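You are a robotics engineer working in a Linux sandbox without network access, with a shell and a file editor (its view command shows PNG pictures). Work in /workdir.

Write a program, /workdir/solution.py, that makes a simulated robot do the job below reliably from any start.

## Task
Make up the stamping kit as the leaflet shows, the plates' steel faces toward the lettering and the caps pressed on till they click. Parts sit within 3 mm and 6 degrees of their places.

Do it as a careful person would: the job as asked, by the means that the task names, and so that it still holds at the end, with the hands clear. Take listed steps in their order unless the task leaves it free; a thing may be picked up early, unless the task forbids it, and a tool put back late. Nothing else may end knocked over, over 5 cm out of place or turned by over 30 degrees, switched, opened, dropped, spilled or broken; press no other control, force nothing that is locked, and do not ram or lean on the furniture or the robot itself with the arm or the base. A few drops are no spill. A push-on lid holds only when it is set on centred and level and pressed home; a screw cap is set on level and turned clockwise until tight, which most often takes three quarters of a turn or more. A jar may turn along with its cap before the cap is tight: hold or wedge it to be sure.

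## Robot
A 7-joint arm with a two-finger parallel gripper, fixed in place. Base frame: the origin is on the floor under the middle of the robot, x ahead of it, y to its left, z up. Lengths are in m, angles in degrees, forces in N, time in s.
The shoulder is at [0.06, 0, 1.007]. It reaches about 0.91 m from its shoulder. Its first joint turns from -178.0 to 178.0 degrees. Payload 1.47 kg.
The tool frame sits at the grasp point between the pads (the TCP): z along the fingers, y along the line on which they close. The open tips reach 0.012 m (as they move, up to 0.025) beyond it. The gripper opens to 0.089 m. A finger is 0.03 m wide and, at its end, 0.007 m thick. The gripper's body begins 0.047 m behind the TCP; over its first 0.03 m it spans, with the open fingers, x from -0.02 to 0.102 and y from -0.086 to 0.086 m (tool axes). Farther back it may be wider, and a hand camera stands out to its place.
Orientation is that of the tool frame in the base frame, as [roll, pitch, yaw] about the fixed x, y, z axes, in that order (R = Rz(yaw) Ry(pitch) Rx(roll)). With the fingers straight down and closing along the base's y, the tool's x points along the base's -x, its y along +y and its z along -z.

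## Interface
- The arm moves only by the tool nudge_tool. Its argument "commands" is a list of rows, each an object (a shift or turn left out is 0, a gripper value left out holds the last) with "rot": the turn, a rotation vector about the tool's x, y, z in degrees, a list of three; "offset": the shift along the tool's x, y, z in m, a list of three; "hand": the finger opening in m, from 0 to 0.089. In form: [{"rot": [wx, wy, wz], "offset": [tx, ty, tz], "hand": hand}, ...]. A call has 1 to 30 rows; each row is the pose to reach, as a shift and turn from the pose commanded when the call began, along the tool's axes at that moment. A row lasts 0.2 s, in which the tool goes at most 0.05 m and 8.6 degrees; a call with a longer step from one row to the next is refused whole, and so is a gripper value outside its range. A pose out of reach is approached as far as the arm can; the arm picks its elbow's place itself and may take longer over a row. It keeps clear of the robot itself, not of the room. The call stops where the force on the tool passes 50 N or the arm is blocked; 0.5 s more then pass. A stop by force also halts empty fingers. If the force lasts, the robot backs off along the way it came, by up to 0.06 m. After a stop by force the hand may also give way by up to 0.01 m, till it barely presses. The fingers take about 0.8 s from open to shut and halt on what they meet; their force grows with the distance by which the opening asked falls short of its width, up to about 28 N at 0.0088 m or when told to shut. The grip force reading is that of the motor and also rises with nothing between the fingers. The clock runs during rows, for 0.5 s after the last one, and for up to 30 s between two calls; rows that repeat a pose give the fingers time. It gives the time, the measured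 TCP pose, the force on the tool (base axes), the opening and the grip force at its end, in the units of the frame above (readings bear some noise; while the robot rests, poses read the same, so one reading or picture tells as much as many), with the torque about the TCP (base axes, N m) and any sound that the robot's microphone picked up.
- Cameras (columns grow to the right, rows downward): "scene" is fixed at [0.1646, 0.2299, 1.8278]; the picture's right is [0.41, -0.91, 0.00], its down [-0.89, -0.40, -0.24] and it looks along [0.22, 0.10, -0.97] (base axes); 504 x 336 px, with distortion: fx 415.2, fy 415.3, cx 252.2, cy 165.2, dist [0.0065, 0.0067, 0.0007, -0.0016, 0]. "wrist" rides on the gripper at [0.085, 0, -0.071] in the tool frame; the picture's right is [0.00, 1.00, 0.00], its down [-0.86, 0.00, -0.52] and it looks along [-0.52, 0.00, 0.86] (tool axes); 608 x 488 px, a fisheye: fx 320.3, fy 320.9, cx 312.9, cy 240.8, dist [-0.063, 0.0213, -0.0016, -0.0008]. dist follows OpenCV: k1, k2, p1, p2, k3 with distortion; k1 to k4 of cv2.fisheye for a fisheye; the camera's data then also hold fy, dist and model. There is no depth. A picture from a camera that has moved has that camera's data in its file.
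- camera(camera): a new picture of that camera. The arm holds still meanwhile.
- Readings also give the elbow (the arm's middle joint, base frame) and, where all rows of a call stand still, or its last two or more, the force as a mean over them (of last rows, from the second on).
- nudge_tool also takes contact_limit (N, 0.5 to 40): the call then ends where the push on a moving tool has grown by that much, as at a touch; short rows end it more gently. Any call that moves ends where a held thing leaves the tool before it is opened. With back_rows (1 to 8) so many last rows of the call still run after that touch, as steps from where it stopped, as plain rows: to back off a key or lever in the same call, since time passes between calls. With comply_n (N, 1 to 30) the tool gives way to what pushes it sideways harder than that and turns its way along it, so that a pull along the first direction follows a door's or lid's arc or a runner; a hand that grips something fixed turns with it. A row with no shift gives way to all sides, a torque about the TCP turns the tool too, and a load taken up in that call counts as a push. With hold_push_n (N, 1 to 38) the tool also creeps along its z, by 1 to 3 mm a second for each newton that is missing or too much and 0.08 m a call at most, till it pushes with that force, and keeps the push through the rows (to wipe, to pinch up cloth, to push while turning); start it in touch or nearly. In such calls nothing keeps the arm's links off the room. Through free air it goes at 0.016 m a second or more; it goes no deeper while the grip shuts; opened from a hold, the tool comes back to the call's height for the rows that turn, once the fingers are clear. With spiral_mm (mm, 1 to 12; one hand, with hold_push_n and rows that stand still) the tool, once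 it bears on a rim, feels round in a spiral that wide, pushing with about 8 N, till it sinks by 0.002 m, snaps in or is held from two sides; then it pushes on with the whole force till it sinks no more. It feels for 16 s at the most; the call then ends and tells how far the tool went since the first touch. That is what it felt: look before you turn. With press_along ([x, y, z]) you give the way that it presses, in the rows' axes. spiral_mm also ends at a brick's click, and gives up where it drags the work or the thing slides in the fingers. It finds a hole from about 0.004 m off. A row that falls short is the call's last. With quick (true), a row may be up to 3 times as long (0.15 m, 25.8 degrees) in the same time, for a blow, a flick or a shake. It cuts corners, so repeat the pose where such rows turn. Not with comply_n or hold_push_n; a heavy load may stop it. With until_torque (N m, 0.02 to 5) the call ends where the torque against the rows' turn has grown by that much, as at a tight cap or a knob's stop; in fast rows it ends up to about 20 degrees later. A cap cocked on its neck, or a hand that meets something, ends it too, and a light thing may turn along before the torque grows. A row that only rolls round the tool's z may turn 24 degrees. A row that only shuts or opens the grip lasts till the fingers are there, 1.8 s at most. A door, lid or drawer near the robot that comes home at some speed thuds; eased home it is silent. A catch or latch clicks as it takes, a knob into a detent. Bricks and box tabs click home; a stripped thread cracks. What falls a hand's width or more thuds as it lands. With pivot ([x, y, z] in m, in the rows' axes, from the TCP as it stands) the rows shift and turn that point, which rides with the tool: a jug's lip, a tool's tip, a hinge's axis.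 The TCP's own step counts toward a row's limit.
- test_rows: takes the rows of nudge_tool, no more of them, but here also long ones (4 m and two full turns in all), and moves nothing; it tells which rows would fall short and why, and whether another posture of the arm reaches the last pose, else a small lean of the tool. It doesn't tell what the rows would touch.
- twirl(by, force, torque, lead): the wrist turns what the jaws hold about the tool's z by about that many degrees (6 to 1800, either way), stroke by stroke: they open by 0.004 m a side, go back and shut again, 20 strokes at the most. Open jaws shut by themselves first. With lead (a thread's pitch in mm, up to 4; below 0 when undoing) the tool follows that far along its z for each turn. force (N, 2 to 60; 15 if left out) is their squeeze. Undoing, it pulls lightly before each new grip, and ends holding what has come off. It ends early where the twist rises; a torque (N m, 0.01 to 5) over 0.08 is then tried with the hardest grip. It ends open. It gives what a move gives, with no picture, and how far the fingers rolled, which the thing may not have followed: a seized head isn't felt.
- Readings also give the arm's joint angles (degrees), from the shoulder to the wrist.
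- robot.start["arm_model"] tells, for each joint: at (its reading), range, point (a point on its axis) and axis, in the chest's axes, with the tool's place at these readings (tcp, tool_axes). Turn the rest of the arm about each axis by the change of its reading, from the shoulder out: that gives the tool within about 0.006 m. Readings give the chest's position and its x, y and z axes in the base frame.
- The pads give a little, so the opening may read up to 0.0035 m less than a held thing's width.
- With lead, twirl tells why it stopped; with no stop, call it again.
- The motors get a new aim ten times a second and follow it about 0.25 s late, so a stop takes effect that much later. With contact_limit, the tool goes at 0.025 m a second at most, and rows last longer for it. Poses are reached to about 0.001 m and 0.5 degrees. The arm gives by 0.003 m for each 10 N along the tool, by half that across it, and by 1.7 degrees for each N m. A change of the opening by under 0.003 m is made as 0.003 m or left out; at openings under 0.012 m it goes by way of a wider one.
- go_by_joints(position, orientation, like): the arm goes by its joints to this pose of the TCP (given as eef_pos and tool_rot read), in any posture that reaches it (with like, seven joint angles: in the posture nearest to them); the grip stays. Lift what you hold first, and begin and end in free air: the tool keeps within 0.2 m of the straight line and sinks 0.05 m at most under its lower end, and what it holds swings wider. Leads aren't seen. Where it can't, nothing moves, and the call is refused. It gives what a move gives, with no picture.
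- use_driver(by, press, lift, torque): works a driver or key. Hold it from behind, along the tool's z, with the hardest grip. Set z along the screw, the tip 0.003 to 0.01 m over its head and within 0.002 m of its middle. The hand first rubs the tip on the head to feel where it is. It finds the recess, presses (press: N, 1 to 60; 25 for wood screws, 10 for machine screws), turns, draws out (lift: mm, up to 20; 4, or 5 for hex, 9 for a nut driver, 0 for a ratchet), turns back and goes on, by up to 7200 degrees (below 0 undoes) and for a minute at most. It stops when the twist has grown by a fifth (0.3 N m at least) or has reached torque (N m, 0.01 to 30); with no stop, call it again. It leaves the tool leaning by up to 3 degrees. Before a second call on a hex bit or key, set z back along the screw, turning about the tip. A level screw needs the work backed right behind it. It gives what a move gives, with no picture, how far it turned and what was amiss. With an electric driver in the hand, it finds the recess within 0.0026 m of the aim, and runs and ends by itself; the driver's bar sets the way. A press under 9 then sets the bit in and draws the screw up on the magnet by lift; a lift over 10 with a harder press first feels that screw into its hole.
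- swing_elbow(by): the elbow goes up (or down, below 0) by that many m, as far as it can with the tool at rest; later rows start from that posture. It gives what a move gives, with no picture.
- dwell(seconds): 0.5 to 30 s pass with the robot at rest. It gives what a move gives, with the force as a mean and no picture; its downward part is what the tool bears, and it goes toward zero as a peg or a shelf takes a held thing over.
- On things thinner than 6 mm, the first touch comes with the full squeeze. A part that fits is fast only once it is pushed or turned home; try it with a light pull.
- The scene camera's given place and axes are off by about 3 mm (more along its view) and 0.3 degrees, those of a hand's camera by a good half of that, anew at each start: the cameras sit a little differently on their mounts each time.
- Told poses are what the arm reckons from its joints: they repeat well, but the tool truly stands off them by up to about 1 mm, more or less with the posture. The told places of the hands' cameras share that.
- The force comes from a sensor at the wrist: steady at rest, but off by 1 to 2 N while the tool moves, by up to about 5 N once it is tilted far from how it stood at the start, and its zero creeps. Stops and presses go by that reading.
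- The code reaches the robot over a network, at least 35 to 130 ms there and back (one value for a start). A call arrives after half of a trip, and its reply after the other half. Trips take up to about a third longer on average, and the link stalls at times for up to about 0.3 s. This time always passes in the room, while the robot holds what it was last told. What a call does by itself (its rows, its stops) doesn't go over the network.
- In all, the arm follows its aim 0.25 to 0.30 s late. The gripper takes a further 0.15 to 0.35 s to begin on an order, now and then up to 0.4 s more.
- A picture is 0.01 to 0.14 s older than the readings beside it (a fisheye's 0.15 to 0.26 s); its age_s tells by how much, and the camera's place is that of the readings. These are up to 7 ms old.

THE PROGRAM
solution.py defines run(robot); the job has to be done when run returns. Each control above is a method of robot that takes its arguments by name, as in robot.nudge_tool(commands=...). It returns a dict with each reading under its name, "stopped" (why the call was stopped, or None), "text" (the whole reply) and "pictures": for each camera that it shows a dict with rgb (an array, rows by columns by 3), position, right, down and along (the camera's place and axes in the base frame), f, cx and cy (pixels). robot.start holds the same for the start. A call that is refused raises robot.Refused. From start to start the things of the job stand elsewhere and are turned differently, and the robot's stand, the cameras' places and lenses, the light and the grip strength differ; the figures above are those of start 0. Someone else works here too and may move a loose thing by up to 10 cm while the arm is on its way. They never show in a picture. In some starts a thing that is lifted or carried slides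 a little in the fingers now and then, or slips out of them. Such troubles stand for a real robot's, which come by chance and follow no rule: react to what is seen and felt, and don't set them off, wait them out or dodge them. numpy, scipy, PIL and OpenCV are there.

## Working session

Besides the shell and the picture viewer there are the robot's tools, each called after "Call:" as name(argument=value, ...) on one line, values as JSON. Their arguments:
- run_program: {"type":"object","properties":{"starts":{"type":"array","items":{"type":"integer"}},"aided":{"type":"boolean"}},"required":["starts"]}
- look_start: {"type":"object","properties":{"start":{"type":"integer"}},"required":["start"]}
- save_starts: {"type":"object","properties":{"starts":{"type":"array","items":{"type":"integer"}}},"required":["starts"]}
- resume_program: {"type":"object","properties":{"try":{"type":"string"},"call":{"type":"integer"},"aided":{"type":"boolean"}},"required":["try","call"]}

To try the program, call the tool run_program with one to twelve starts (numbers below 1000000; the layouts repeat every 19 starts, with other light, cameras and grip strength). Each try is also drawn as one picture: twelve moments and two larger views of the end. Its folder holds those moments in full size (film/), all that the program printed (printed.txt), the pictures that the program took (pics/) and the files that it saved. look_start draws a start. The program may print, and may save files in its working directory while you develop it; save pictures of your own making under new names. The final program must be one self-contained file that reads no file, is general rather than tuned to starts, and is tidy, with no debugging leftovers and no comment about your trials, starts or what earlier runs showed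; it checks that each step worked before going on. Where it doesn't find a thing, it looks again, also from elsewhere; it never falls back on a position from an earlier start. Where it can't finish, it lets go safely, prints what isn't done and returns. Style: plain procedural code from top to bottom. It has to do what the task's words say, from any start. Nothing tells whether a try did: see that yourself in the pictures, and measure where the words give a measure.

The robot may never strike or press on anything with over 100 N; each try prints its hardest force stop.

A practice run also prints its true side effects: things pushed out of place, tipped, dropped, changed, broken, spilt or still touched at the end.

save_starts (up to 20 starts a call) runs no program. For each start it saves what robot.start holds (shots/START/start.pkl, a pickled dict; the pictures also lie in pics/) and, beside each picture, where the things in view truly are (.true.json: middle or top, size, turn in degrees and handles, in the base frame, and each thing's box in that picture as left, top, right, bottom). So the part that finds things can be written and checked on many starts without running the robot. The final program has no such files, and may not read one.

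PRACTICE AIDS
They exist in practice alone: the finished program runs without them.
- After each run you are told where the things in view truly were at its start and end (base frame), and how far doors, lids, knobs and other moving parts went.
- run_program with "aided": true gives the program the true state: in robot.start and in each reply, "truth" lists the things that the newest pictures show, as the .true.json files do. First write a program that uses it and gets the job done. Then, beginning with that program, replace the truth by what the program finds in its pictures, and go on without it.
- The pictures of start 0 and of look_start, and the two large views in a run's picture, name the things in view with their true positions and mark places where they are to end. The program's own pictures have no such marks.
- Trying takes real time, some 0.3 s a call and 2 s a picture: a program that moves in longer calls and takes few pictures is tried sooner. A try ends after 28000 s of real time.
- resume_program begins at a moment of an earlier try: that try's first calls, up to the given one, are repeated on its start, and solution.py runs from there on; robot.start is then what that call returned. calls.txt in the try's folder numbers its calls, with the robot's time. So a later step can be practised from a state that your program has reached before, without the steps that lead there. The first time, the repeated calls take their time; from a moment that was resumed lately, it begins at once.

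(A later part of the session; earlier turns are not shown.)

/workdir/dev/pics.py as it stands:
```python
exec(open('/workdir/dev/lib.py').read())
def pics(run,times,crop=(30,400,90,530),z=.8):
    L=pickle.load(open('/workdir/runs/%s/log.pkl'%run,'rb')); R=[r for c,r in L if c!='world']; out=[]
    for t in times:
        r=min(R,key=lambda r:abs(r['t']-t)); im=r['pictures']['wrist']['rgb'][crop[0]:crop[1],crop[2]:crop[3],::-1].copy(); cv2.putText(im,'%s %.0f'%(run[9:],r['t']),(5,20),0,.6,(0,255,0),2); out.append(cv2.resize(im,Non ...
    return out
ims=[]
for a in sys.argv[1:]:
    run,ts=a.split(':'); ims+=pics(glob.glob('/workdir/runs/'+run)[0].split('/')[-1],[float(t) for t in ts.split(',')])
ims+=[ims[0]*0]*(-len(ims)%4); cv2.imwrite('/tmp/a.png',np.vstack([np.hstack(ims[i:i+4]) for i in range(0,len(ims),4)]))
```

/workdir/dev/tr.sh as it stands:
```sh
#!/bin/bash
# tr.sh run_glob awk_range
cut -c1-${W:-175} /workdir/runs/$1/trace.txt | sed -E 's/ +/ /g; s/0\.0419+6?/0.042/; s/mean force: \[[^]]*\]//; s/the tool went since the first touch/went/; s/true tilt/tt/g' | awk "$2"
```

Call:
run_program(starts=[171,175,178,182,185,189], aided=true)

```text
start 171: the program ran to its end; ended at 463 s after 225 calls; force stops 0; side effects: none; picture: runs/028_start171/film.png
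truly, at the start (base frame, m): stamping caddy middle [0.467, 0.304, 0.755], turned 50.0 degrees; teal stamper barrel middle [0.741, 0.191, 0.768], turned -139.0 degrees; silicone head middle [0.607, 0.159, 0.761], turned -131.0 degrees; purple stamper barrel middle [0.765, 0.143, 0.768], turned -45.0 degrees; silicone head middle [0.61, 0.029, 0.753], turned -41.0 degrees; pink stamper barrel middle [0.68, 0.228, 0.768], turned -45.0 degrees; silicone head middle [0.677, 0.055, 0.761], turned -45.0 degrees; white mini polish middle [0.432, 0.477, 0.754], turned -140.0 degrees; gold mini polish middle [0.201, 0.709, 0.754], turned 59.0 degrees; red mini polish middle [0.259, 0.486, 0.777], turned -20.0 degrees; green mini polish middle [0.199, 0.501, 0.777], turned -45.0 degrees; blue backed plate middle [0.298, 0.567, 0.785], turned -45.0 degrees; yellow backed plate middle [0.346, 0.615, 0.785], turned -45.0 degrees; red backed plate middle [0.322, 0.591, 0.785], turned -45.0 degrees; plain scraper middle [0.274, 0.543, 0.773], turned -45.0 degrees; stamper cap middle [0.575, 0.086, 0.759], turned 32.0 degrees
truly, at the end (base frame, m): stamping caddy middle [0.467, 0.304, 0.755], turned 50.0 degrees; teal stamper barrel middle [0.741, 0.191, 0.768], turned -139.0 degrees; silicone head middle [0.607, 0.159, 0.761], turned -131.0 degrees; purple stamper barrel middle [0.765, 0.143, 0.768], turned -45.0 degrees; silicone head middle [0.61, 0.029, 0.753], turned -41.0 degrees; pink stamper barrel middle [0.68, 0.228, 0.768], turned -45.0 degrees; silicone head middle [0.677, 0.055, 0.761], turned -45.0 degrees; white mini polish middle [0.43, 0.475, 0.753], turned -141.0 degrees; gold mini polish middle [0.201, 0.709, 0.754], turned 59.0 degrees; red mini polish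 middle [0.259, 0.486, 0.777], turned -20.0 degrees; green mini polish middle [0.199, 0.501, 0.777], turned -45.0 degrees; blue backed plate middle [0.373, 0.285, 0.791], turned 49.0 degrees; yellow backed plate middle [0.346, 0.615, 0.785], turned -45.0 degrees; red backed plate middle [0.325, 0.593, 0.785], turned -45.0 degrees; plain scraper middle [0.274, 0.544, 0.773], turned -45.0 degrees; stamper cap middle [0.575, 0.086, 0.759], turned 32.0 degrees
A move was refused: the rows must be a list of 1 to 30 entries
Not done: teal barrel, purple barrel, pink barrel, rose head, rose head, rose head, white cap, white cap, white cap, white polish, gold polish, red polish, green polish, gold plate, red plate, orange scraper
S17 |13 DROP notravel noinsert S17 edge(t89,c61) noconfirm face(t90,c21) refused swing notravel nopick face(t90,c29) noconfirm |14 swing refused HERE
VERDICT ['14:[235.5 264.6  -6. ]/0/-95', '15:[205.1 298.8  -6. ]/6/-95', '16:[149.8 348.7  -6. ]/0/-95'] worst 379.6
cpu 68 real 479 sim 463 calls 225 pics 47

start 175: the program ran to its end; ended at 740 s after 338 calls; force stops 0; side effects: none; picture: runs/028_start175/film.png
truly, at the start (base frame, m): stamping caddy middle [0.549, 0.215, 0.755], turned -44.0 degrees; teal stamper barrel middle [0.793, 0.044, 0.768], turned -45.0 degrees; silicone head middle [0.62, 0.046, 0.753], turned -132.0 degrees; purple stamper barrel middle [0.844, -0.019, 0.768], turned 71.0 degrees; silicone head middle [0.706, -0.044, 0.761], turned -45.0 degrees; pink stamper barrel middle [0.735, 0.107, 0.768], turned -131.0 degrees; silicone head middle [0.75, -0.106, 0.761], turned 63.0 degrees; white mini polish middle [0.36, 0.333, 0.777], turned -105.0 degrees; gold mini polish middle [0.271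, 0.214, 0.753], turned 130.0 degrees; red mini polish middle [0.335, 0.294, 0.777], turned -45.0 degrees; green mini polish middle [0.27, 0.359, 0.777], turned -45.0 degrees; blue backed plate middle [0.369, 0.426, 0.785], turned -45.0 degrees; yellow backed plate middle [0.417, 0.474, 0.785], turned -45.0 degrees; red backed plate middle [0.393, 0.45, 0.785], turned -45.0 degrees; plain scraper middle [0.345, 0.402, 0.773], turned -45.0 degrees; stamper cap middle [0.672, 0.067, 0.76], turned 64.0 degrees
truly, at the end (base frame, m): stamping caddy middle [0.549, 0.215, 0.755], turned -44.0 degrees; teal stamper barrel middle [0.793, 0.044, 0.768], turned -45.0 degrees; silicone head middle [0.62, 0.046, 0.753], turned -132.0 degrees; purple stamper barrel middle [0.844, -0.019, 0.768], turned 71.0 degrees; silicone head middle [0.706, -0.044, 0.761], turned -45.0 degrees; pink stamper barrel middle [0.735, 0.107, 0.768], turned -131.0 degrees; silicone head middle [0.75, -0.106, 0.761], turned 63.0 degrees; white mini polish middle [0.36, 0.333, 0.777], turned -105.0 degrees; gold mini polish middle [0.271, 0.214, 0.753], turned 130.0 degrees; red mini polish middle [0.335, 0.294, 0.777], turned -45.0 degrees; green mini polish middle [0.27, 0.359, 0.777], turned -45.0 degrees; blue backed plate middle [0.536, 0.31, 0.791], turned -43.0 degrees; yellow backed plate middle [0.515, 0.287, 0.791], turned -43.0 degrees; red backed plate middle [0.493, 0.264, 0.791], turned -43.0 degrees; plain scraper middle [0.452, 0.243, 0.779], turned -44.0 degrees; stamper cap middle [0.672, 0.067, 0.76], turned 64.0 degrees
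Not done: teal barrel, purple barrel, pink barrel, rose head, rose head, rose head, white cap, white cap, white cap, white polish, gold polish, red polish, green polish
S17 |14 DROP notravel noinsert S17 |15 DROP notravel noinsert S17 |16 REDO |14
VERDICT ok worst 1.0
cpu 126 real 760 sim 740 calls 338 pics 75

start 178: the program ran to its end; ended at 1314 s after 636 calls; force stops 0; side effects: none; picture: runs/028_start178/film.png
truly, at the start (base frame, m): stamping caddy middle [0.494, -0.14, 0.755], turned -91.0 degrees; teal stamper barrel middle [0.56, -0.359, 0.768], turned 47.0 degrees; silicone head middle [0.361, -0.488, 0.753], turned 93.0 degrees; purple stamper barrel middle [0.506, -0.499, 0.768], turned -176.0 degrees; silicone head middle [0.424, -0.434, 0.761], turned -87.0 degrees; pink stamper barrel middle [0.425, -0.351, 0.768], turned -115.0 degrees; silicone head middle [0.427, -0.494, 0.761], turned -87.0 degrees; white mini polish middle [0.436, 0.087, 0.777], turned -12.0 degrees; gold mini polish middle [0.398, 0.287, 0.754], turned 177.0 degrees; red mini polish middle [0.378, -0.006, 0.753], turned -2.0 degrees; green mini polish middle [0.398, 0.166, 0.777], turned -93.0 degrees; blue backed plate middle [0.514, 0.138, 0.785], turned -93.0 degrees; yellow backed plate middle [0.582, 0.135, 0.785], turned -93.0 degrees; red backed plate middle [0.548, 0.136, 0.785], turned -93.0 degrees; plain scraper middle [0.48, 0.139, 0.773], turned -93.0 degrees; stamper cap middle [0.485, -0.345, 0.762], turned 67.0 degrees
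truly, at the end (base frame, m): stamping caddy middle [0.494, -0.14, 0.755], turned -91.0 degrees; teal stamper barrel middle [0.56, -0.359, 0.768], turned 47.0 degrees; silicone head middle [0.361, -0.488, 0.753], turned 93.0 degrees; purple stamper barrel middle [0.506, -0.499, 0.768], turned -176.0 degrees; silicone head middle [0.424, -0.434, 0.761], turned -87.0 degrees; pink stamper barrel middle [0.425, -0.351, 0.768], turned -115.0 degrees; silicone head middle [0.427, -0.494, 0.761], turned -87.0 degrees; white mini polish middle [0.435, 0.087, 0.777], turned -12.0 degrees; gold mini polish middle [0.398, 0.287, 0.754], turned 177.0 degrees; red mini polish middle [0.378, -0.006, 0.753], turned -2.0 degrees; green mini polish middle [0.398, 0.166, 0.777], turned -93.0 degrees; blue backed plate middle [0.556, -0.066, 0.791], turned -91.0 degrees; yellow backed plate middle [0.523, -0.065, 0.791], turned -91.0 degrees; red backed plate middle [0.492, -0.065, 0.791], turned -91.0 degrees; plain scraper middle [0.381, -0.087, 0.741], turned -91.0 degrees; stamper cap middle [0.485, -0.345, 0.762], turned 67.0 degrees
Not done: teal barrel, purple barrel, pink barrel, rose head, rose head, rose head, white cap, white cap, white cap, white polish, gold polish, red polish, green polish, orange scraper
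S17 |13 DROP notravel noinsert S17 face(t34,c24) pp noconfirm |14 HEARD(thud) DROP notravel noinsert S17 |15 DROP notravel noinsert S17 edge(t87,c76) noconfirm face(t90,c14) pp p noconfirm |16 DROP notravel noinsert S17 NOPLAN NOPLAN DRAG NOPLAN DRAG NOPLAN DRAG FAILED REDO |16 NOPLAN DRAG NOPLAN DRAG NOPLAN DRAG NOPLAN DRAG NOPLAN DRAG FAILED
VERDICT ['16:[ 39.  -67.3 -38. ]/90/0'] worst 86.6
cpu 227 real 1317 sim 1314 calls 636 pics 132

start 182: the program ran to its end; ended at 1023 s after 532 calls; force stops 0; side effects: none; picture: runs/028_start182/film.png
truly, at the start (base frame, m): stamping caddy middle [0.465, -0.096, 0.755], turned -7.0 degrees; teal stamper barrel middle [0.542, -0.43, 0.768], turned -90.0 degrees; silicone head middle [0.415, -0.345, 0.761], turned -136.0 degrees; purple stamper barrel middle [0.57, -0.519, 0.768], turned -74.0 degrees; silicone head middle [0.333, -0.438, 0.753], turned 4.0 degrees; pink stamper barrel middle [0.553, -0.381, 0.768], turned 5.0 degrees; silicone head middle [0.418, -0.49, 0.761], turned -90.0 degrees; white mini polish middle [0.394, 0.057, 0.777], turned -39.0 degrees; gold mini polish middle [0.417, 0.207, 0.777], turned 139.0 degrees; red mini polish middle [0.497, 0.007, 0.754], turned -122.0 degrees; green mini polish middle [0.396, 0.149, 0.777], turned -80.0 degrees; blue backed plate middle [0.515, 0.146, 0.785], turned -80.0 degrees; yellow backed plate middle [0.582, 0.158, 0.785], turned -80.0 degrees; red backed plate middle [0.549, 0.152, 0.785], turned -80.0 degrees; plain scraper middle [0.482, 0.14, 0.773], turned -80.0 degrees; stamper cap middle [0.496, -0.337, 0.762], turned 99.0 degrees
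truly, at the end (base frame, m): stamping caddy middle [0.465, -0.096, 0.755], turned -7.0 degrees; teal stamper barrel middle [0.542, -0.43, 0.768], turned -90.0 degrees; silicone head middle [0.415, -0.345, 0.761], turned -136.0 degrees; purple stamper barrel middle [0.57, -0.519, 0.768], turned -74.0 degrees; silicone head middle [0.333, -0.438, 0.753], turned 4.0 degrees; pink stamper barrel middle [0.553, -0.381, 0.768], turned 5.0 degrees; silicone head middle [0.418, -0.49, 0.761], turned -90.0 degrees; white mini polish middle [0.393, 0.058, 0.777], turned -39.0 degrees; gold mini polish middle [0.417, 0.208, 0.777], turned 139.0 degrees; red mini polish middle [0.49, 0.01, 0.752], turned -109.0 degrees; green mini polish middle [0.396, 0.149, 0.777], turned -80.0 degrees; blue backed plate middle [0.398, -0.026, 0.791], turned -7.0 degrees; yellow backed plate middle [0.394, -0.059, 0.791], turned -7.0 degrees; red backed plate middle [0.39, -0.091, 0.791], turned -7.0 degrees; plain scraper middle [0.371, -0.13, 0.779], turned -7.0 degrees; stamper cap middle [0.496, -0.337, 0.762], turned 99.0 degrees
Not done: teal barrel, purple barrel, pink barrel, rose head, rose head, rose head, white cap, white cap, white cap, white polish, gold polish, red polish, green polish
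S17 |14 DROP notravel noinsert S17 face(t32,c26) SLID[ 1.  2. 19.] p noconfirm |15 HEARD(thud) DROP notravel noinsert S17 edge(t88,c104) p noconfirm face(t90,c59) SLANT noconfirm face(t64,c6) nopick S17 |16 HEARD(thud) DROP notravel noinsert swing S17 REDO |13
VERDICT ok worst 1.6
cpu 150 real 1067 sim 1023 calls 532 pics 114

start 185: the program ran to its end; ended at 1139 s after 529 calls; force stops 0; side effects: none; picture: runs/028_start185/film.png
truly, at the start (base frame, m): stamping caddy middle [0.39, 0.355, 0.755], turned -45.0 degrees; teal stamper barrel middle [0.657, 0.181, 0.768], turned -46.0 degrees; silicone head middle [0.484, 0.188, 0.753], turned 47.0 degrees; purple stamper barrel middle [0.698, 0.138, 0.768], turned -46.0 degrees; silicone head middle [0.567, 0.095, 0.761], turned -46.0 degrees; pink stamper barrel middle [0.618, 0.248, 0.768], turned 15.0 degrees; silicone head middle [0.621, 0.061, 0.761], turned 52.0 degrees; white mini polish middle [0.172, 0.48, 0.777], turned 42.0 degrees; gold mini polish middle [0.106, 0.573, 0.777], turned 9.0 degrees; red mini polish middle [0.233, 0.467, 0.777], turned 82.0 degrees; green mini polish middle [0.129, 0.501, 0.777], turned -45.0 degrees; blue backed plate middle [0.228, 0.567, 0.785], turned -45.0 degrees; yellow backed plate middle [0.276, 0.615, 0.785], turned -45.0 degrees; red backed plate middle [0.252, 0.591, 0.785], turned -45.0 degrees; plain scraper middle [0.204, 0.543, 0.773], turned -45.0 degrees; stamper cap middle [0.57, 0.181, 0.762], turned -46.0 degrees
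truly, at the end (base frame, m): stamping caddy middle [0.39, 0.355, 0.755], turned -45.0 degrees; teal stamper barrel middle [0.657, 0.181, 0.768], turned -46.0 degrees; silicone head middle [0.484, 0.188, 0.753], turned 47.0 degrees; purple stamper barrel middle [0.698, 0.138, 0.768], turned -46.0 degrees; silicone head middle [0.567, 0.095, 0.761], turned -46.0 degrees; pink stamper barrel middle [0.618, 0.248, 0.768], turned 15.0 degrees; silicone head middle [0.621, 0.061, 0.761], turned 52.0 degrees; white mini polish middle [0.172, 0.48, 0.777], turned 42.0 degrees; gold mini polish middle [0.106, 0.573, 0.777], turned 9.0 degrees; red mini polish middle [0.232, 0.467, 0.777], turned 82.0 degrees; green mini polish middle [0.129, 0.501, 0.777], turned -45.0 degrees; blue backed plate middle [0.378, 0.45, 0.791], turned -45.0 degrees; yellow backed plate middle [0.355, 0.427, 0.791], turned -45.0 degrees; red backed plate middle [0.345, 0.664, 0.741], turned -46.0 degrees; plain scraper middle [0.293, 0.385, 0.779], turned -45.0 degrees; stamper cap middle [0.57, 0.181, 0.762], turned -46.0 degrees
Not done: teal barrel, purple barrel, pink barrel, rose head, rose head, rose head, white cap, white cap, white cap, white polish, gold polish, red polish, green polish, red plate
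S17 |13 DROP notravel noinsert S17 |14 HEARD(thud) DROP notravel noinsert S17 face(t22,c7) noconfirm |15 HEARD(thud) DROP notravel noinsert S17 NOPLAN NOPLAN DRAG NOPLAN DRAG NOPLAN DRAG FAILED |16 REDO |15 NOPLAN DRAG NOPLAN DRAG NOPLAN DRAG NOPLAN DRAG edge(t91,c76) nopick S17 NOPLAN DRAG FAILED
VERDICT ['15:[-175.3  191.   -50. ]/90/-1'] worst 264.0
cpu 211 real 1118 sim 1139 calls 529 pics 119

start 189: the program ran to its end; ended at 1887 s after 928 calls; force stops 0; side effects: none; picture: runs/028_start189/film.png
truly, at the start (base frame, m): stamping caddy middle [0.555, 0.35, 0.755], turned -45.0 degrees; teal stamper barrel middle [0.793, 0.185, 0.768], turned -45.0 degrees; silicone head middle [0.661, 0.22, 0.756], turned 155.0 degrees; purple stamper barrel middle [0.882, 0.122, 0.765], turned -108.0 degrees; silicone head middle [0.706, 0.098, 0.761], turned -45.0 degrees; pink stamper barrel middle [0.654, 0.115, 0.768], turned -35.0 degrees; silicone head middle [0.748, 0.055, 0.761], turned -45.0 degrees; white mini polish middle [0.479, 0.517, 0.771], turned -125.0 degrees; gold mini polish middle [0.21, 0.529, 0.777], turned 64.0 degrees; red mini polish middle [0.337, 0.499, 0.777], turned -171.0 degrees; green mini polish middle [0.267, 0.502, 0.777], turned -46.0 degrees; blue backed plate middle [0.367, 0.567, 0.785], turned -46.0 degrees; yellow backed plate middle [0.416, 0.614, 0.785], turned -46.0 degrees; red backed plate middle [0.391, 0.591, 0.785], turned -46.0 degrees; plain scraper middle [0.343, 0.543, 0.773], turned -46.0 degrees; stamper cap middle [0.684, 0.048, 0.759], turned -123.0 degrees
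truly, at the end (base frame, m): stamping caddy middle [0.555, 0.35, 0.755], turned -45.0 degrees; teal stamper barrel middle [0.793, 0.185, 0.768], turned -45.0 degrees; silicone head middle [0.661, 0.22, 0.755], turned 161.0 degrees; purple stamper barrel middle [0.882, 0.122, 0.765], turned -108.0 degrees; silicone head middle [0.706, 0.098, 0.761], turned -45.0 degrees; pink stamper barrel middle [0.654, 0.115, 0.768], turned -35.0 degrees; silicone head middle [0.748, 0.055, 0.761], turned -45.0 degrees; white mini polish middle [0.479, 0.517, 0.771], turned -125.0 degrees; gold mini polish middle [0.21, 0.53, 0.777], turned 64.0 degrees; red mini polish middle [0.347, 0.493, 0.777], turned -169.0 degrees; green mini polish middle [0.267, 0.503, 0.777], turned -46.0 degrees; blue backed plate middle [0.545, 0.445, 0.791], turned -45.0 degrees; yellow backed plate middle [0.522, 0.423, 0.791], turned -45.0 degrees; red backed plate middle [0.5, 0.4, 0.791], turned -45.0 degrees; plain scraper middle [0.458, 0.382, 0.779], turned -45.0 degrees; stamper cap middle [0.684, 0.048, 0.759], turned -123.0 degrees
Not done: teal barrel, purple barrel, pink barrel, rose head, rose head, rose head, white cap, white cap, white cap, white polish, gold polish, red polish, green polish
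S17 |13 DROP notravel noinsert S17 face(t33,c74) refused swing notravel nopick swing NOPLAN DRAG face(t89,c6) nopick S17 STOP(5: the hel) nopick S17 |14 HEARD(thud) DROP notravel noinsert S17 edge(t91,c67) nopick S17 edge(t91,c80) STOP(1: the hel) nopick S17 edge(t91,c80) nopick swing S17 NOPLAN NOPLAN DRAG edge(t89,c67) noconfirm face(t90,c13) noconfirm |15 DROP notravel noinsert S17 edge(t90,c61) noconfirm face(t90,c13) p noconfirm |16 DROP notravel noinsert S17 edge(t90,c83) noconfirm face(t90,c22) noconfirm REDO |14
VERDICT ok worst 1.4
cpu 351 real 1736 sim 1887 calls 928 pics 210
```

```bash
cd /workdir; W=150 dev/tr.sh 028_start171 '/step 14/,/final/' | head -12; W=150 dev/tr.sh 028_start178 '/step 16/,/final/' | head -16; W=150 dev/tr.sh 028_start185 '/step 15/,/final/' | grep -v "^[0-9. ]*\(rose\|white\|pink\|purple\)" | head -60
```

```text
 413.8 === step 14 ('plate', 'gold') call 200
 421.4 swing_to True
 433.2 examine True gold plate [0.346 0.614 0.785] tilt 1 m 0.80 n 109 | err [ 0.1 -0.6 -0.2] tt 0 dyaw -0
 433.2 plan 16.0 ('head -45 tilt 1', 'open 0.012 w 0.003', False, 'head 50 tilt 0')
 443.6 drift [ 0. 0.1 -0. ]
 450.1 grip -0.000 -> 0.0027
 451.8 pick True gap 0.0027 gold plate [0.347 0.614 0.825] tilt 1 m 0.80 n 109 | err [ 0.7 -0. -0. ] tt 1 dyaw -0
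 451.8 REFUSED nudge_tool the rows must be a list of 1 to 30 entries
 455.2 call 222 {'contact_limit': 4} z 0.8311 F [0.7, 0.3, 0.7] touch
 463.2 S17 |13 DROP notravel noinsert S17 edge(t89,c61) noconfirm face(t90,c21) refused swing notravel nopick face(t90,c29) noconfirm |14 swing refus
 463.2 final 13 plate [ 0. -0.2 0. ] 0 -1.0
 789.2 === step 16 ('scraper', 'orange') call 405
 809.9 examine True orange scraper [0.478 0.141 0.773] tilt 5 m 0.75 n 123 | err [-0.6 1.2 0.1] tt 5 dyaw 0
 809.9 plan 5.5 ('head 87 tilt 5', 'open 0.017 w 0.002', False, 'head 89 tilt 0')
 818.6 drift [ 0. -0. 0.]
 824.7 grip -0.000 -> 0.0019
 827.5 pick True gap 0.0019 orange scraper [0.480 0.141 0.813] tilt 0 m 0.75 n 123 | err [0.4 0.1 0.4] tt 0 dyaw 0
 830.4 DROPPED [438.1 -50.3 850.3]
 834.6 travel failed [0.439, -0.05, 0.851] head 89 tilt 0 [0.438, -0.05, 0.85]
 834.6 insert False
 895.4 SURVEY True mount [-1.3 0.2 -2.4 -2.7 2.6 1.4] caddy m 0.59 err [0.4 1.3 0. ] dyaw 0.2 leaflet 0.85 mats 2 heaps 1 parts 14 set 3
 895.4 rose head [0.362 -0.489 0.752] tilt 24 m 0.71 n 110 | err [ 0.9 -1.5 -0.8] tt 90
 928.0 examine True orange scraper [0.465 -0.053 0.772] tilt 88 m 0.68 n 156 | err [0.8 0.2 0.9] tt 90 dyaw 0
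 928.0 plan inf ('head -91 tilt 88', 'open 0.017 w 0.002', False, 'head -91 tilt 0')
 952.5 examine True orange scraper [0.465 -0.053 0.772] tilt 89 m 0.74 n 172 | err [0.6 0.5 0.8] tt 90 dyaw 0
 952.5 plan inf ('head -91 tilt 89', 'open 0.017 w 0.002', False, 'head -91 tilt 0')
 952.5 drag 131 head 0 tilt 0 [-83.1 -55.6 0. ]
 451.2 === step 15 ('plate', 'red') call 226
 462.6 examine True red plate [0.252 0.591 0.785] tilt 0 m 0.80 n 131 | err [-0.3 0.3 -0.4] tt 0 dyaw -0
 462.6 plan 1.5 ('head 135 tilt 0', 'open 0.018 w 0.003', False, 'head 135 tilt 0')
 471.7 drift [ 0. 0. -0.]
 478.1 grip -0.000 -> 0.0029
 479.7 pick True gap 0.0029 red plate [0.252 0.591 0.825] tilt 0 m 0.80 n 131 | err [-0.2 -0. 0.4] tt 0 dyaw -0
 482.8 call 243 {} z 0.9508 F [0.4, -0.3, 0.1] thud heard: thud
 482.8 DROPPED [312.2 466.3 950.8]
 486.8 travel failed [0.324, 0.397, 0.874] head 135 tilt 0 [0.312, 0.466, 0.951]
 486.8 insert False
 542.0 SURVEY True mount [-1.1 -0.3 -3.7 -2.8 1.1 0. ] caddy m 0.66 err [-1.2 -0.5 -0.6] dyaw 0.3 leaflet 0.92 mats 2 heaps 1 parts 15 set 2
 542.0 orange scraper [0.201 0.543 0.777] tilt 10 m 0.42 n 633 | err [-0.5 1.1 4.1] tt 5 dyaw -0
 574.5 examine True red plate [0.262 0.538 0.764] tilt 89 m 0.77 n 301 | err [-0.1 -0.8 0.5] tt 90 dyaw 180
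 574.5 plan inf ('head 126 tilt 89', 'open 0.018 w 0.003', False, 'head -45 tilt 0')
 594.7 examine True red plate [0.262 0.539 0.763] tilt 90 m 0.81 n 291 | err [ 0. -0.5 0.2] tt 90 dyaw -0
 594.7 plan inf ('head -54 tilt 90', 'open 0.018 w 0.003', False, 'head -45 tilt 0')
 594.7 drag 117 head 120 tilt 0 [ 77.8 116.4 0. ]
 608.4 call 302 {'contact_limit': 3} z 0.7894 F [0.9, 0.0, 1.0] touch
 641.1 examine True red plate [0.325 0.625 0.754] tilt 69 m 0.83 n 312 | err [ 0. -0.2 0.2] tt 71 dyaw -0
 641.1 plan inf ('head -45 tilt 69', 'open 0.018 w 0.003', False, 'head -45 tilt 0')
 641.1 drag 12 head 120 tilt 0 [28.3 28.3 0. ]
 655.4 call 319 {'contact_limit': 3} z 0.7823 F [0.7, 0.4, 1.4] touch
 681.2 examine True red plate [0.332 0.632 0.745] tilt 83 m 0.84 n 221 | err [-0.7 -0.1 -0.7] tt 83 dyaw -0
 681.2 plan inf ('head -45 tilt 83', 'open 0.018 w 0.003', False, 'head -45 tilt 0')
 681.2 drag 112 head 120 tilt 0 [ 0. 40. 0.]
 694.6 call 336 {'contact_limit': 3} z 0.7730 F [0.5, 0.1, 2.0] touch
 698.3 === step 16 ('scraper', 'orange') call 338
 722.1 examine True orange scraper [0.202 0.542 0.772] tilt 6 m 0.87 n 123 | err [ 0.2 0. -0.6] tt 5 dyaw -0
 722.1 plan 2.9 ('head 135 tilt 6', 'open 0.017 w 0.002', False, 'head 135 tilt 0')
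 735.6 drift [ 0. -0. 0.]
 739.4 grip -0.000 -> 0.0019
 742.2 pick True gap 0.0019 orange scraper [0.204 0.543 0.812] tilt 0 m 0.87 n 123 | err [ 0.6 -0. 0.3] tt 0 dyaw -0
 746.3 aim True caddy m 0.59 err [ 0. -0.6 0.6] dyaw 0.4 held orange scraper [0.284 0.377 0.823] tilt 0 m 0.87 n 123 | err [ 0.1 -0.1 1.2] true 
 750.6 call 363 {'contact_limit': 2.5} z 0.8224 F [0.9, 0.1, 1.1] touch
 751.8 feel [-0. 0. -0.5]
 761.6 call 370 {'contact_limit': 2.5} z 0.8066 F [0.9, 0.5, 1.3] touch
 765.0 confirm orange scraper [0.293 0.384 0.778] tilt 0 m 0.79 n 60 | err [ 0.2 -0.8 -0.6] tt 0 dyaw 0
 765.0 insert True
 782.8 inspect 3
 782.8 === step 15 ('plate', 'red') call 384
 814.0 examine True red plate [0.334 0.646 0.741] tilt 90 m 0.80 n 279 | err [-0.5 -0.2 0.1] tt 90 dyaw 180
 814.0 plan inf ('head 135 tilt 90', 'open 0.018 w 0.003', False, 'head -45 tilt 0')
 814.0 drag 11 head 60 tilt 0 [14.1 14.1 0. ]
 826.3 call 398 {'contact_limit': 3} z 0.7676 F [1.4, 0.4, 1.4] touch
 859.5 examine True red plate [0.349 0.661 0.742] tilt 91 m 0.80 n 312 | err [-0.2 -0.3 1.1] tt 90 dyaw 180
 859.5 plan inf ('head 135 tilt 91', 'open 0.018 w 0.003', False, 'head -45 tilt 0')
 859.5 drag 103 head 60 tilt 0 [ 14.1 -14.1 0. ]
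 871.4 call 415 {'contact_limit': 3} z 0.7675 F [1.3, 0.1, 0.9] touch
 901.8 examine True red plate [0.364 0.647 0.742] tilt 91 m 0.78 n 303 | err [-0.4 -0.1 0.7] tt 90 dyaw 179
 901.8 plan inf ('head 134 tilt 91', 'open 0.018 w 0.003', False, 'head -45 tilt 0')
 901.8 drag 10 head 30 tilt 0 [-14.1 14.1 0. ]
 914.7 call 432 {'contact_limit': 3} z 0.7676 F [1.0, 0.2, 0.8] touch
 949.9 examine True red plate [0.350 0.661 0.742] tilt 91 m 0.83 n 312 | err [-0.1 0.3 0.9] tt 90 dyaw 179
 949.9 plan inf ('head 134 tilt 91', 'open 0.018 w 0.003', False, 'head -45 tilt 0')
 949.9 drag 12 head 60 tilt 0 [-16.6 11.1 0. ]
 963.9 call 451 {'contact_limit': 3} z 0.7676 F [1.3, 0.5, 0.9] touch
 998.8 examine True red plate [0.334 0.671 0.742] tilt 91 m 0.75 n 312 | err [-0.4 0. 0.9] tt 90 dyaw 179
 998.8 plan 76.3 ('head 134 tilt 20', 'open 0.089 w 0.074', False, 'head -135 tilt 70')
1009.5 drift [ 0.1 -0. -0. ]
1016.2 call 473 {'contact_limit': 2.5} z 0.7578 F [0.9, -0.1, 1.7] touch
```

```bash
cd /workdir; W=150 dev/tr.sh 028_start178 '/step 16/,/final/' | grep -E "examine|drag|plan" | tail -22 | cut -c1-110;  W=150 dev/tr.sh 028_start185 '/1016.2/,/final/' | head; python3 dev/pics.py 028_start178:928,1100 028_start185:574,998; cat dev/why.py | head -30; ls dev
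```

```text
 997.0 examine True orange scraper [0.389 -0.094 0.742] tilt 89 m 0.83 n 179 | err [0.9 0.6 0.9] tt 90 dyaw 0
 997.0 plan inf ('head -91 tilt 89', 'open 0.017 w 0.002', False, 'head -91 tilt 0')
 997.0 drag 127 head -90 tilt 0 [-11.1 16.6 0. ]
1042.8 examine True orange scraper [0.383 -0.083 0.741] tilt 89 m 0.83 n 171 | err [0.8 0.7 0.4] tt 90 dyaw -0
1042.8 plan inf ('head -91 tilt 89', 'open 0.017 w 0.002', False, 'head -91 tilt 0')
1042.8 drag 128 head -90 tilt 0 [ -3.9 -19.6 0. ]
1098.0 examine True gold plate [0.522 -0.064 0.792] tilt 1 m 0.84 n 125 | err [-0.5 0.5 0.8] tt 0 dyaw 0
1120.0 examine True orange scraper [0.384 -0.101 0.742] tilt 89 m 0.81 n 179 | err [0.3 0. 0.8] tt 90 dyaw -0
1120.0 plan inf ('head -91 tilt 89', 'open 0.017 w 0.002', False, 'head -91 tilt 0')
1120.0 drag 126 head -30 tilt 0 [-7.7 18.5 0. ]
1160.9 examine True orange scraper [0.380 -0.087 0.741] tilt 90 m 0.81 n 173 | err [0.1 0.4 0.2] tt 90 dyaw -0
1160.9 plan inf ('head -91 tilt 90', 'open 0.017 w 0.002', False, 'head -91 tilt 0')
1160.9 drag 129 head -90 tilt 0 [ -0. -20. 0.]
1201.1 examine True orange scraper [0.384 -0.104 0.741] tilt 89 m 0.81 n 179 | err [0.5 0.6 0.4] tt 90 dyaw 0
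1201.1 plan inf ('head -91 tilt 89', 'open 0.017 w 0.002', False, 'head -91 tilt 0')
1201.1 drag 126 head -30 tilt 0 [-7.7 18.5 0. ]
1241.6 examine True orange scraper [0.380 -0.089 0.741] tilt 90 m 0.84 n 172 | err [0.2 0.3 0.4] tt 90 dyaw 0
1241.6 plan inf ('head -91 tilt 90', 'open 0.017 w 0.002', False, 'head -91 tilt 0')
1241.6 drag 128 head -90 tilt 0 [-3.9 19.6 0. ]
1283.6 examine True orange scraper [0.379 -0.070 0.742] tilt 89 m 0.81 n 152 | err [0.2 1.4 0.6] tt 90 dyaw 0
1283.6 plan inf ('head -91 tilt 89', 'open 0.017 w 0.002', False, 'head -91 tilt 0')
1283.6 drag 128 head -90 tilt 0 [ -0. -20. 0.]
1016.2 call 473 {'contact_limit': 2.5} z 0.7578 F [0.9, -0.1, 1.7] touch
1020.3 grip 0.064 -> 0.0641
1021.6 grip 0.089 -> 0.0888
1022.6 pick False gap 0.0888 red plate [0.334 0.671 0.742] tilt 91 m 0.75 n 312 | err [7.6 8. 0.9] tt 90 dyaw -180
1081.9 SURVEY True mount [-1.1 -0.3 -3.7 -2.8 1.1 0. ] caddy m 0.62 err [-1.2 -0.5 -0.6] dyaw 0.3 leaflet 0.95 mats 2 heaps 1 parts 14 set 3
1118.1 examine True red plate [0.326 0.663 0.742] tilt 91 m 0.79 n 312 | err [-0.1 0.3 1. ] tt 90 dyaw 180
1118.1 plan inf ('head 134 tilt 91', 'open 0.018 w 0.003', False, 'head -45 tilt 0')
1118.1 drag 14 head 60 tilt 0 [20. 0. 0.]
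1130.8 call 526 {'contact_limit': 3} z 0.7675 F [1.1, 0.5, 1.0] touch
1138.6 S17 |13 DROP notravel noinsert S17 |14 HEARD(thud) DROP notravel noinsert S17 face(t22,c7) noconfirm |15 HEARD(thud) DROP notravel noinsert S1
exec(open('/workdir/dev/lib.py').read())
import re
for name,(s,nm,W) in pickle.load(open('/workdir/dev/cases.pkl','rb')).items():
    if not re.search(sys.argv[1],name): continue
    world.clear(); arm.clear(); read_arm_model(pickle.load(open('/workdir/shots/%d/start.pkl'%(s%19),'rb'))); arm.update(held=None,gap=WIDE); world.update(W)
    part=[p for p in world['parts'] if name_of(p)==nm][0]; k=[i for i,x in enumerate(KIT) if x[:2]==nm][0]
    print(name,nm,'tilt %.0f'%tilt(part),'z',part['p'][2]-world['table'],'plan %.1f'%plan_flat(part,k)[0])
    things=solids(part); names=['table','wall','mat','mat']+[t.get('colour','')+t.get('kind','') or 'rack' if t is not world['caddy'] else 'caddy' for t in things]
    for width,frames,offsets,cost in holds(part):
        R=part['R']@frames; ok=R[:,2,2]<-0.2; R=R[ok]; P=placed(part,offsets[ok])
        if not len(P): print('  w',width,'none steep'); continue
        st=postures(P,R)[1]; G=np.min([clearances(P-b*R[:,:,2],R,hand_points(width+.009),things) for b in (0,.02,.045)],0)
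        m=np.where(st<np.inf,G.min(1),-1); o=np.argsort(-m)[:4]
        print('  w',width,len(P),'reach',(st<np.inf).sum(),'free',(m>.0005).sum(),[('%.1f'%(m[i]*1e3),names[G[i].argmin()],'%.0f'%angle(R[i,:,2],-UP)) for i in o])
    ways=list(holds(part)); widths=np.concatenate([np.full(len(w[1]),w[0]) for w in ways]); frames,offsets,worry=(np.concatenate([w[n] for w in ways]) for n in (1,2,3))
    def costs(thing):
        cost,R=np.full(len(widths),np.inf),thing['R']@frames
        for width,*_ in ways:
            some=(widths==width)&(R[:,2,2]<-.3); cost[some]=judge(placed(thing,offsets[some]),R[some],width+.009,solids(part),.0005)
        return cost
    mat=world['mats'][1]; lying=turn("x", 90 * np.sign(part["R"][2, 1] + 1e-9))
    ends=[('take',part)]+[('seat%d'%i,seat_of(k,f)) for i,f in enumerate(FLIPS[:1 if nm[0]=='plate' else 4])]+[('end%d'%i,seat_of(k,turn('y',90)@f)) for i,f in enumerate(FLIPS)]+[('mat%d'%y,dict(part,p=mat['p']+UP*(MAT+part['size'][1])/2,R=turn('z',y)@lying)) for y in range(0,360,90)]
    C=np.array([costs(e)<np.inf for _,e in ends]); print('   ',[e[0] for e in ends]); print((C[:,None]&C[None]).sum(2))
    def blockers(thing,sel):
        R=thing['R']@frames[sel]; P=placed(thing,offsets[sel]); ok=R[:,2,2]<-.3; R=R[ok]; P=P[ok]; w=widths[sel][0]
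        if not len(P): return 'none steep'
        st=postures(P,R)[1]; G=np.min([clearances(P-b*R[:,:,2],R,hand_points(w+.009),things) for b in (0,.02,.045)],0); m=G.min(1)
        o=np.argsort(-m)[:4]
        return len(P),'reach',int((st<np.inf).sum()),'free',int((m>.0005).sum()),[('%.1f'%(m[i]*1e3),names[G[i].argmin()],'%.0f'%angle(R[i,:,2],-UP),bool(st[i]<np.inf)) for i in o]
    for nme,e in ends:
bright.py
build.sh
cadtest.py
calib0.py
caltest.py
cam.py
caps.pkl
captest.py
captest2.py
cases.pkl
collect0.py
cover.py
data.py
dragtest.py
ed.py
examflat.py
exp1.py
exp2.py
exp_drop.py
exp_drop2.py
exp_drop3.py
exp_drop4.py
exp_lay.py
exp_lean.py
exp_only.py
exp_plate.py
explib.py
fing0.py
fing1.py
fl
flatplan.py
flattest.py
flreg.py
ghost.py
hooks.py
kin0.py
lib.py
mkcaps.py
mkcases.py
mkflat.py
mkworlds.py
mont.py
pics.py
plantest.py
posetest.py
profile.py
reg.py
samples.py
scat.py
showdrop.py
showlay.py
survtest.py
t1.py
t147.py
t83.py
tab.py
tr.sh
tune.py
why.py
why2.py
why3.py
worlds.pkl
```

View /tmp/a.png

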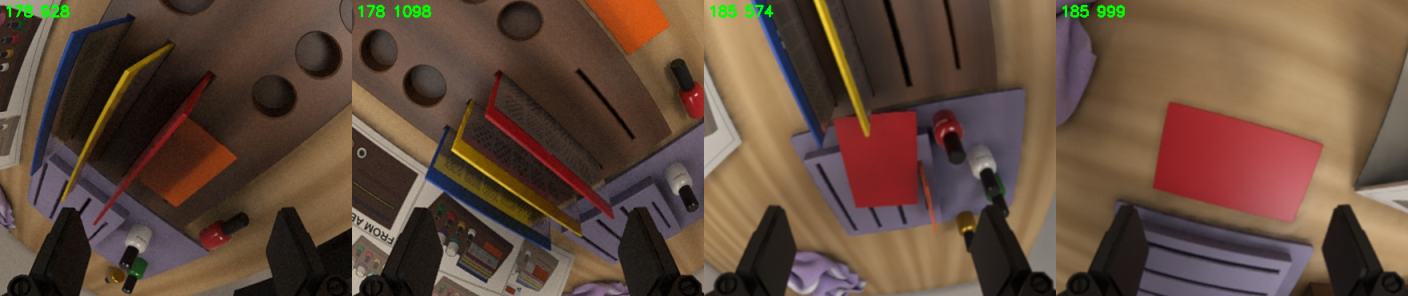

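```bash
cd /workdir; cat dev/cover.py; cat dev/mkworlds.py; cat dev/dragtest.py | head -30
```

```text
import os; os.environ['OMP_NUM_THREADS']=os.environ['OPENBLAS_NUM_THREADS']='1'
exec(open('/workdir/dev/lib.py').read())
cv2.setNumThreads(1)
import multiprocessing as mp,copy
WS=pickle.load(open('/workdir/dev/worlds.pkl','rb'))
def scene(s,k,seed):
    world.clear(); arm.clear(); read_arm_model(pickle.load(open('/workdir/shots/%d/start.pkl'%s,'rb'))); arm.update(held=None,gap=WIDE); world.update(copy.deepcopy(WS[s]))
    world['parts']=[p for p in world['parts'] if p['kind'] in FLAT and [x[:2] for x in KIT].index(name_of(p))>=k]
    for j in range(k): world['set'][j]=seat_of(j)
    part=[p for p in world['parts'] if name_of(p)==KIT[k][:2]][0]; rng=np.random.default_rng(seed); a,b=part['p'].copy(),seat_of(k)['p']
    while True:
        part['p']=a+(b-a)*rng.random()+rng.normal(size=3)*.06; part['R']=turn('xz',[rng.choice([90,-90]),rng.uniform(0,360)])
        S=skin(part,.01)[:,:2]; g=ground(S)
        if min(spacing(t,S).min() for t in solids(part))>.001 and (ground(part['p'][:2])==g.max()): part['p'][2]=g.max()+part['size'][1]/2; return part
def one(a):
    s,k,seed=a; part=scene(*a); o='%2d %d %s'%(s,k,'steel' if part['R'][2,1]<0 else 'back '); ok=0
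    for it in range(7):
        cost,g,p,R=plan_flat(part,k)
        if cost==np.inf:
            c,_,_,way=plan_drag(part); o+=' | drag c%.0f %.0fmm'%(c,np.linalg.norm(way)*1e3)
            if c==np.inf or o.count('drag')>3: break
            part['p']=part['p']+way; part['p'][2]=ground(part['p'][:2])+part['size'][1]/2; continue
        o+=' | c%.0f %.0f>%.0f w%.0f %s'%(cost,angle(g[1][:,2],-UP),angle(R[:,2],-UP),g[3]*1e3,'slot' if p is None else 'mat'); M=R@g[1].T
        if p is None:
            st=world['caddy']['R'].T@M@part['R']; e=seat_of(k,st); part.update(p=e['p'],R=e['R'])
            if .7<st[2,2]<.95: o+=' slant%.0f'%tilt(part); ok=1; break
            if is_seated(part,k) or (k==16 and abs(st[2,2])>.5): ok=1; break
        else: part['p']=p+M@(part['p']-g[0]); part['R']=M@part['R']
    return ok,o
if __name__=='__main__':
    jobs=[(s,k,s*100+k+1000*n) for s in sorted(WS) for k in eval(sys.argv[1]) for n in eval(sys.argv[2])]
    with mp.Pool(2) as P: res=P.map(one,jobs,1)
    pickle.dump((jobs,res),open('/tmp/cover.pkl','wb'))
    for ok,o in res:
        if not ok: print(o)
    print(sum(r[0] for r in res),len(res),'with drag',sum('drag' in r[1] for r in res),'with mat',sum('mat' in r[1] for r in res))
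exec(open('/workdir/dev/lib.py').read())
out={}
for d in sorted(glob.glob('/workdir/runs/0[12]*'))[::-1]:
    s=int(d.split('start')[1])
    if s%19 in out: continue
    try: L=pickle.load(open(d+'/log.pkl','rb'))
    except Exception: continue
    W=[r for c,r in L if c=='world']
    if not W or len(W[0]['parts'])!=17 or len(W[0]['mount'])!=6 or 'heaps' not in W[0]: continue
    W=W[0]; T=[r for c,r in L if c!='world' and 'survey' in c][:11]
    for p in W['parts']:
        if p['kind'] in FLAT:
            t=[t for r in T for t in r['truth'] if kc(t)==name_of(p)][0]; p.update(p=np.array(t['centre']),R=turn('z',t['yaw']))
    W['rack']=[block([*p['p'][:2],W['table']+MAT+.007],p['R'],RACK) for p in W['parts'] if p['kind'] in FLAT]
    W.update(doubts=[],missed=[],unsure=[],shunned=[]); out[s%19]=W
print(sorted(out)); pickle.dump(out,open('/workdir/dev/worlds.pkl','wb'))
exec(open('/workdir/dev/lib.py').read())
import re
ims=[]
for name,(s,nm,W) in pickle.load(open('/workdir/dev/cases.pkl','rb')).items():
    if not re.search(sys.argv[1],name): continue
    world.clear(); arm.clear(); read_arm_model(pickle.load(open('/workdir/shots/%d/start.pkl'%(s%19),'rb'))); arm.update(held=None,gap=WIDE); world.update(W); world['missed']=[]
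    part=[p for p in world['parts'] if name_of(p)==nm][0]; k=[i for i,x in enumerate(KIT) if x[:2]==nm][0]
    t0=time.time(); o=plan_flat(part,k); t1=time.time(); d=plan_drag(part); t2=time.time()
    print(name,nm,'tilt %.0f'%tilt(part),'z %.3f'%(part['p'][2]-world['table']),'plan %.1f w %.3f'%(o[0],o[1][3]),'drag %.0f'%d[0],d[3],'%.0fs %.0fs'%(t1-t0,t2-t1))
    if o[0]==np.inf:
        im=np.full((360,360,3),255,np.uint8); px=lambda P:np.int32(180+(P[...,:2]-part['p'][:2])[...,::-1]*-600)
        for t,c in [(m,(220,150,170)) for m in world['mats']]+[(t,(90,90,90)) for t in solids(part)]+[(part,(0,0,255)),(dict(part,p=part['p']+d[3]),(0,160,0))]:
            cv2.polylines(im,[cv2.convexHull(px(placed(t,corners(t['size']))))],True,c,1)
        cv2.circle(im,tuple(px(d[1]+TIP*d[2][:,2]).tolist()),4,(0,0,0),-1); cv2.putText(im,name[9:],(5,15),0,.5,(0,0,0),1); ims.append(im)
ims+=[ims[0]*0]*(-len(ims)%4); cv2.imwrite('/tmp/a.png',np.vstack([np.hstack(ims[i:i+4]) for i in range(0,len(ims),4)]))
```

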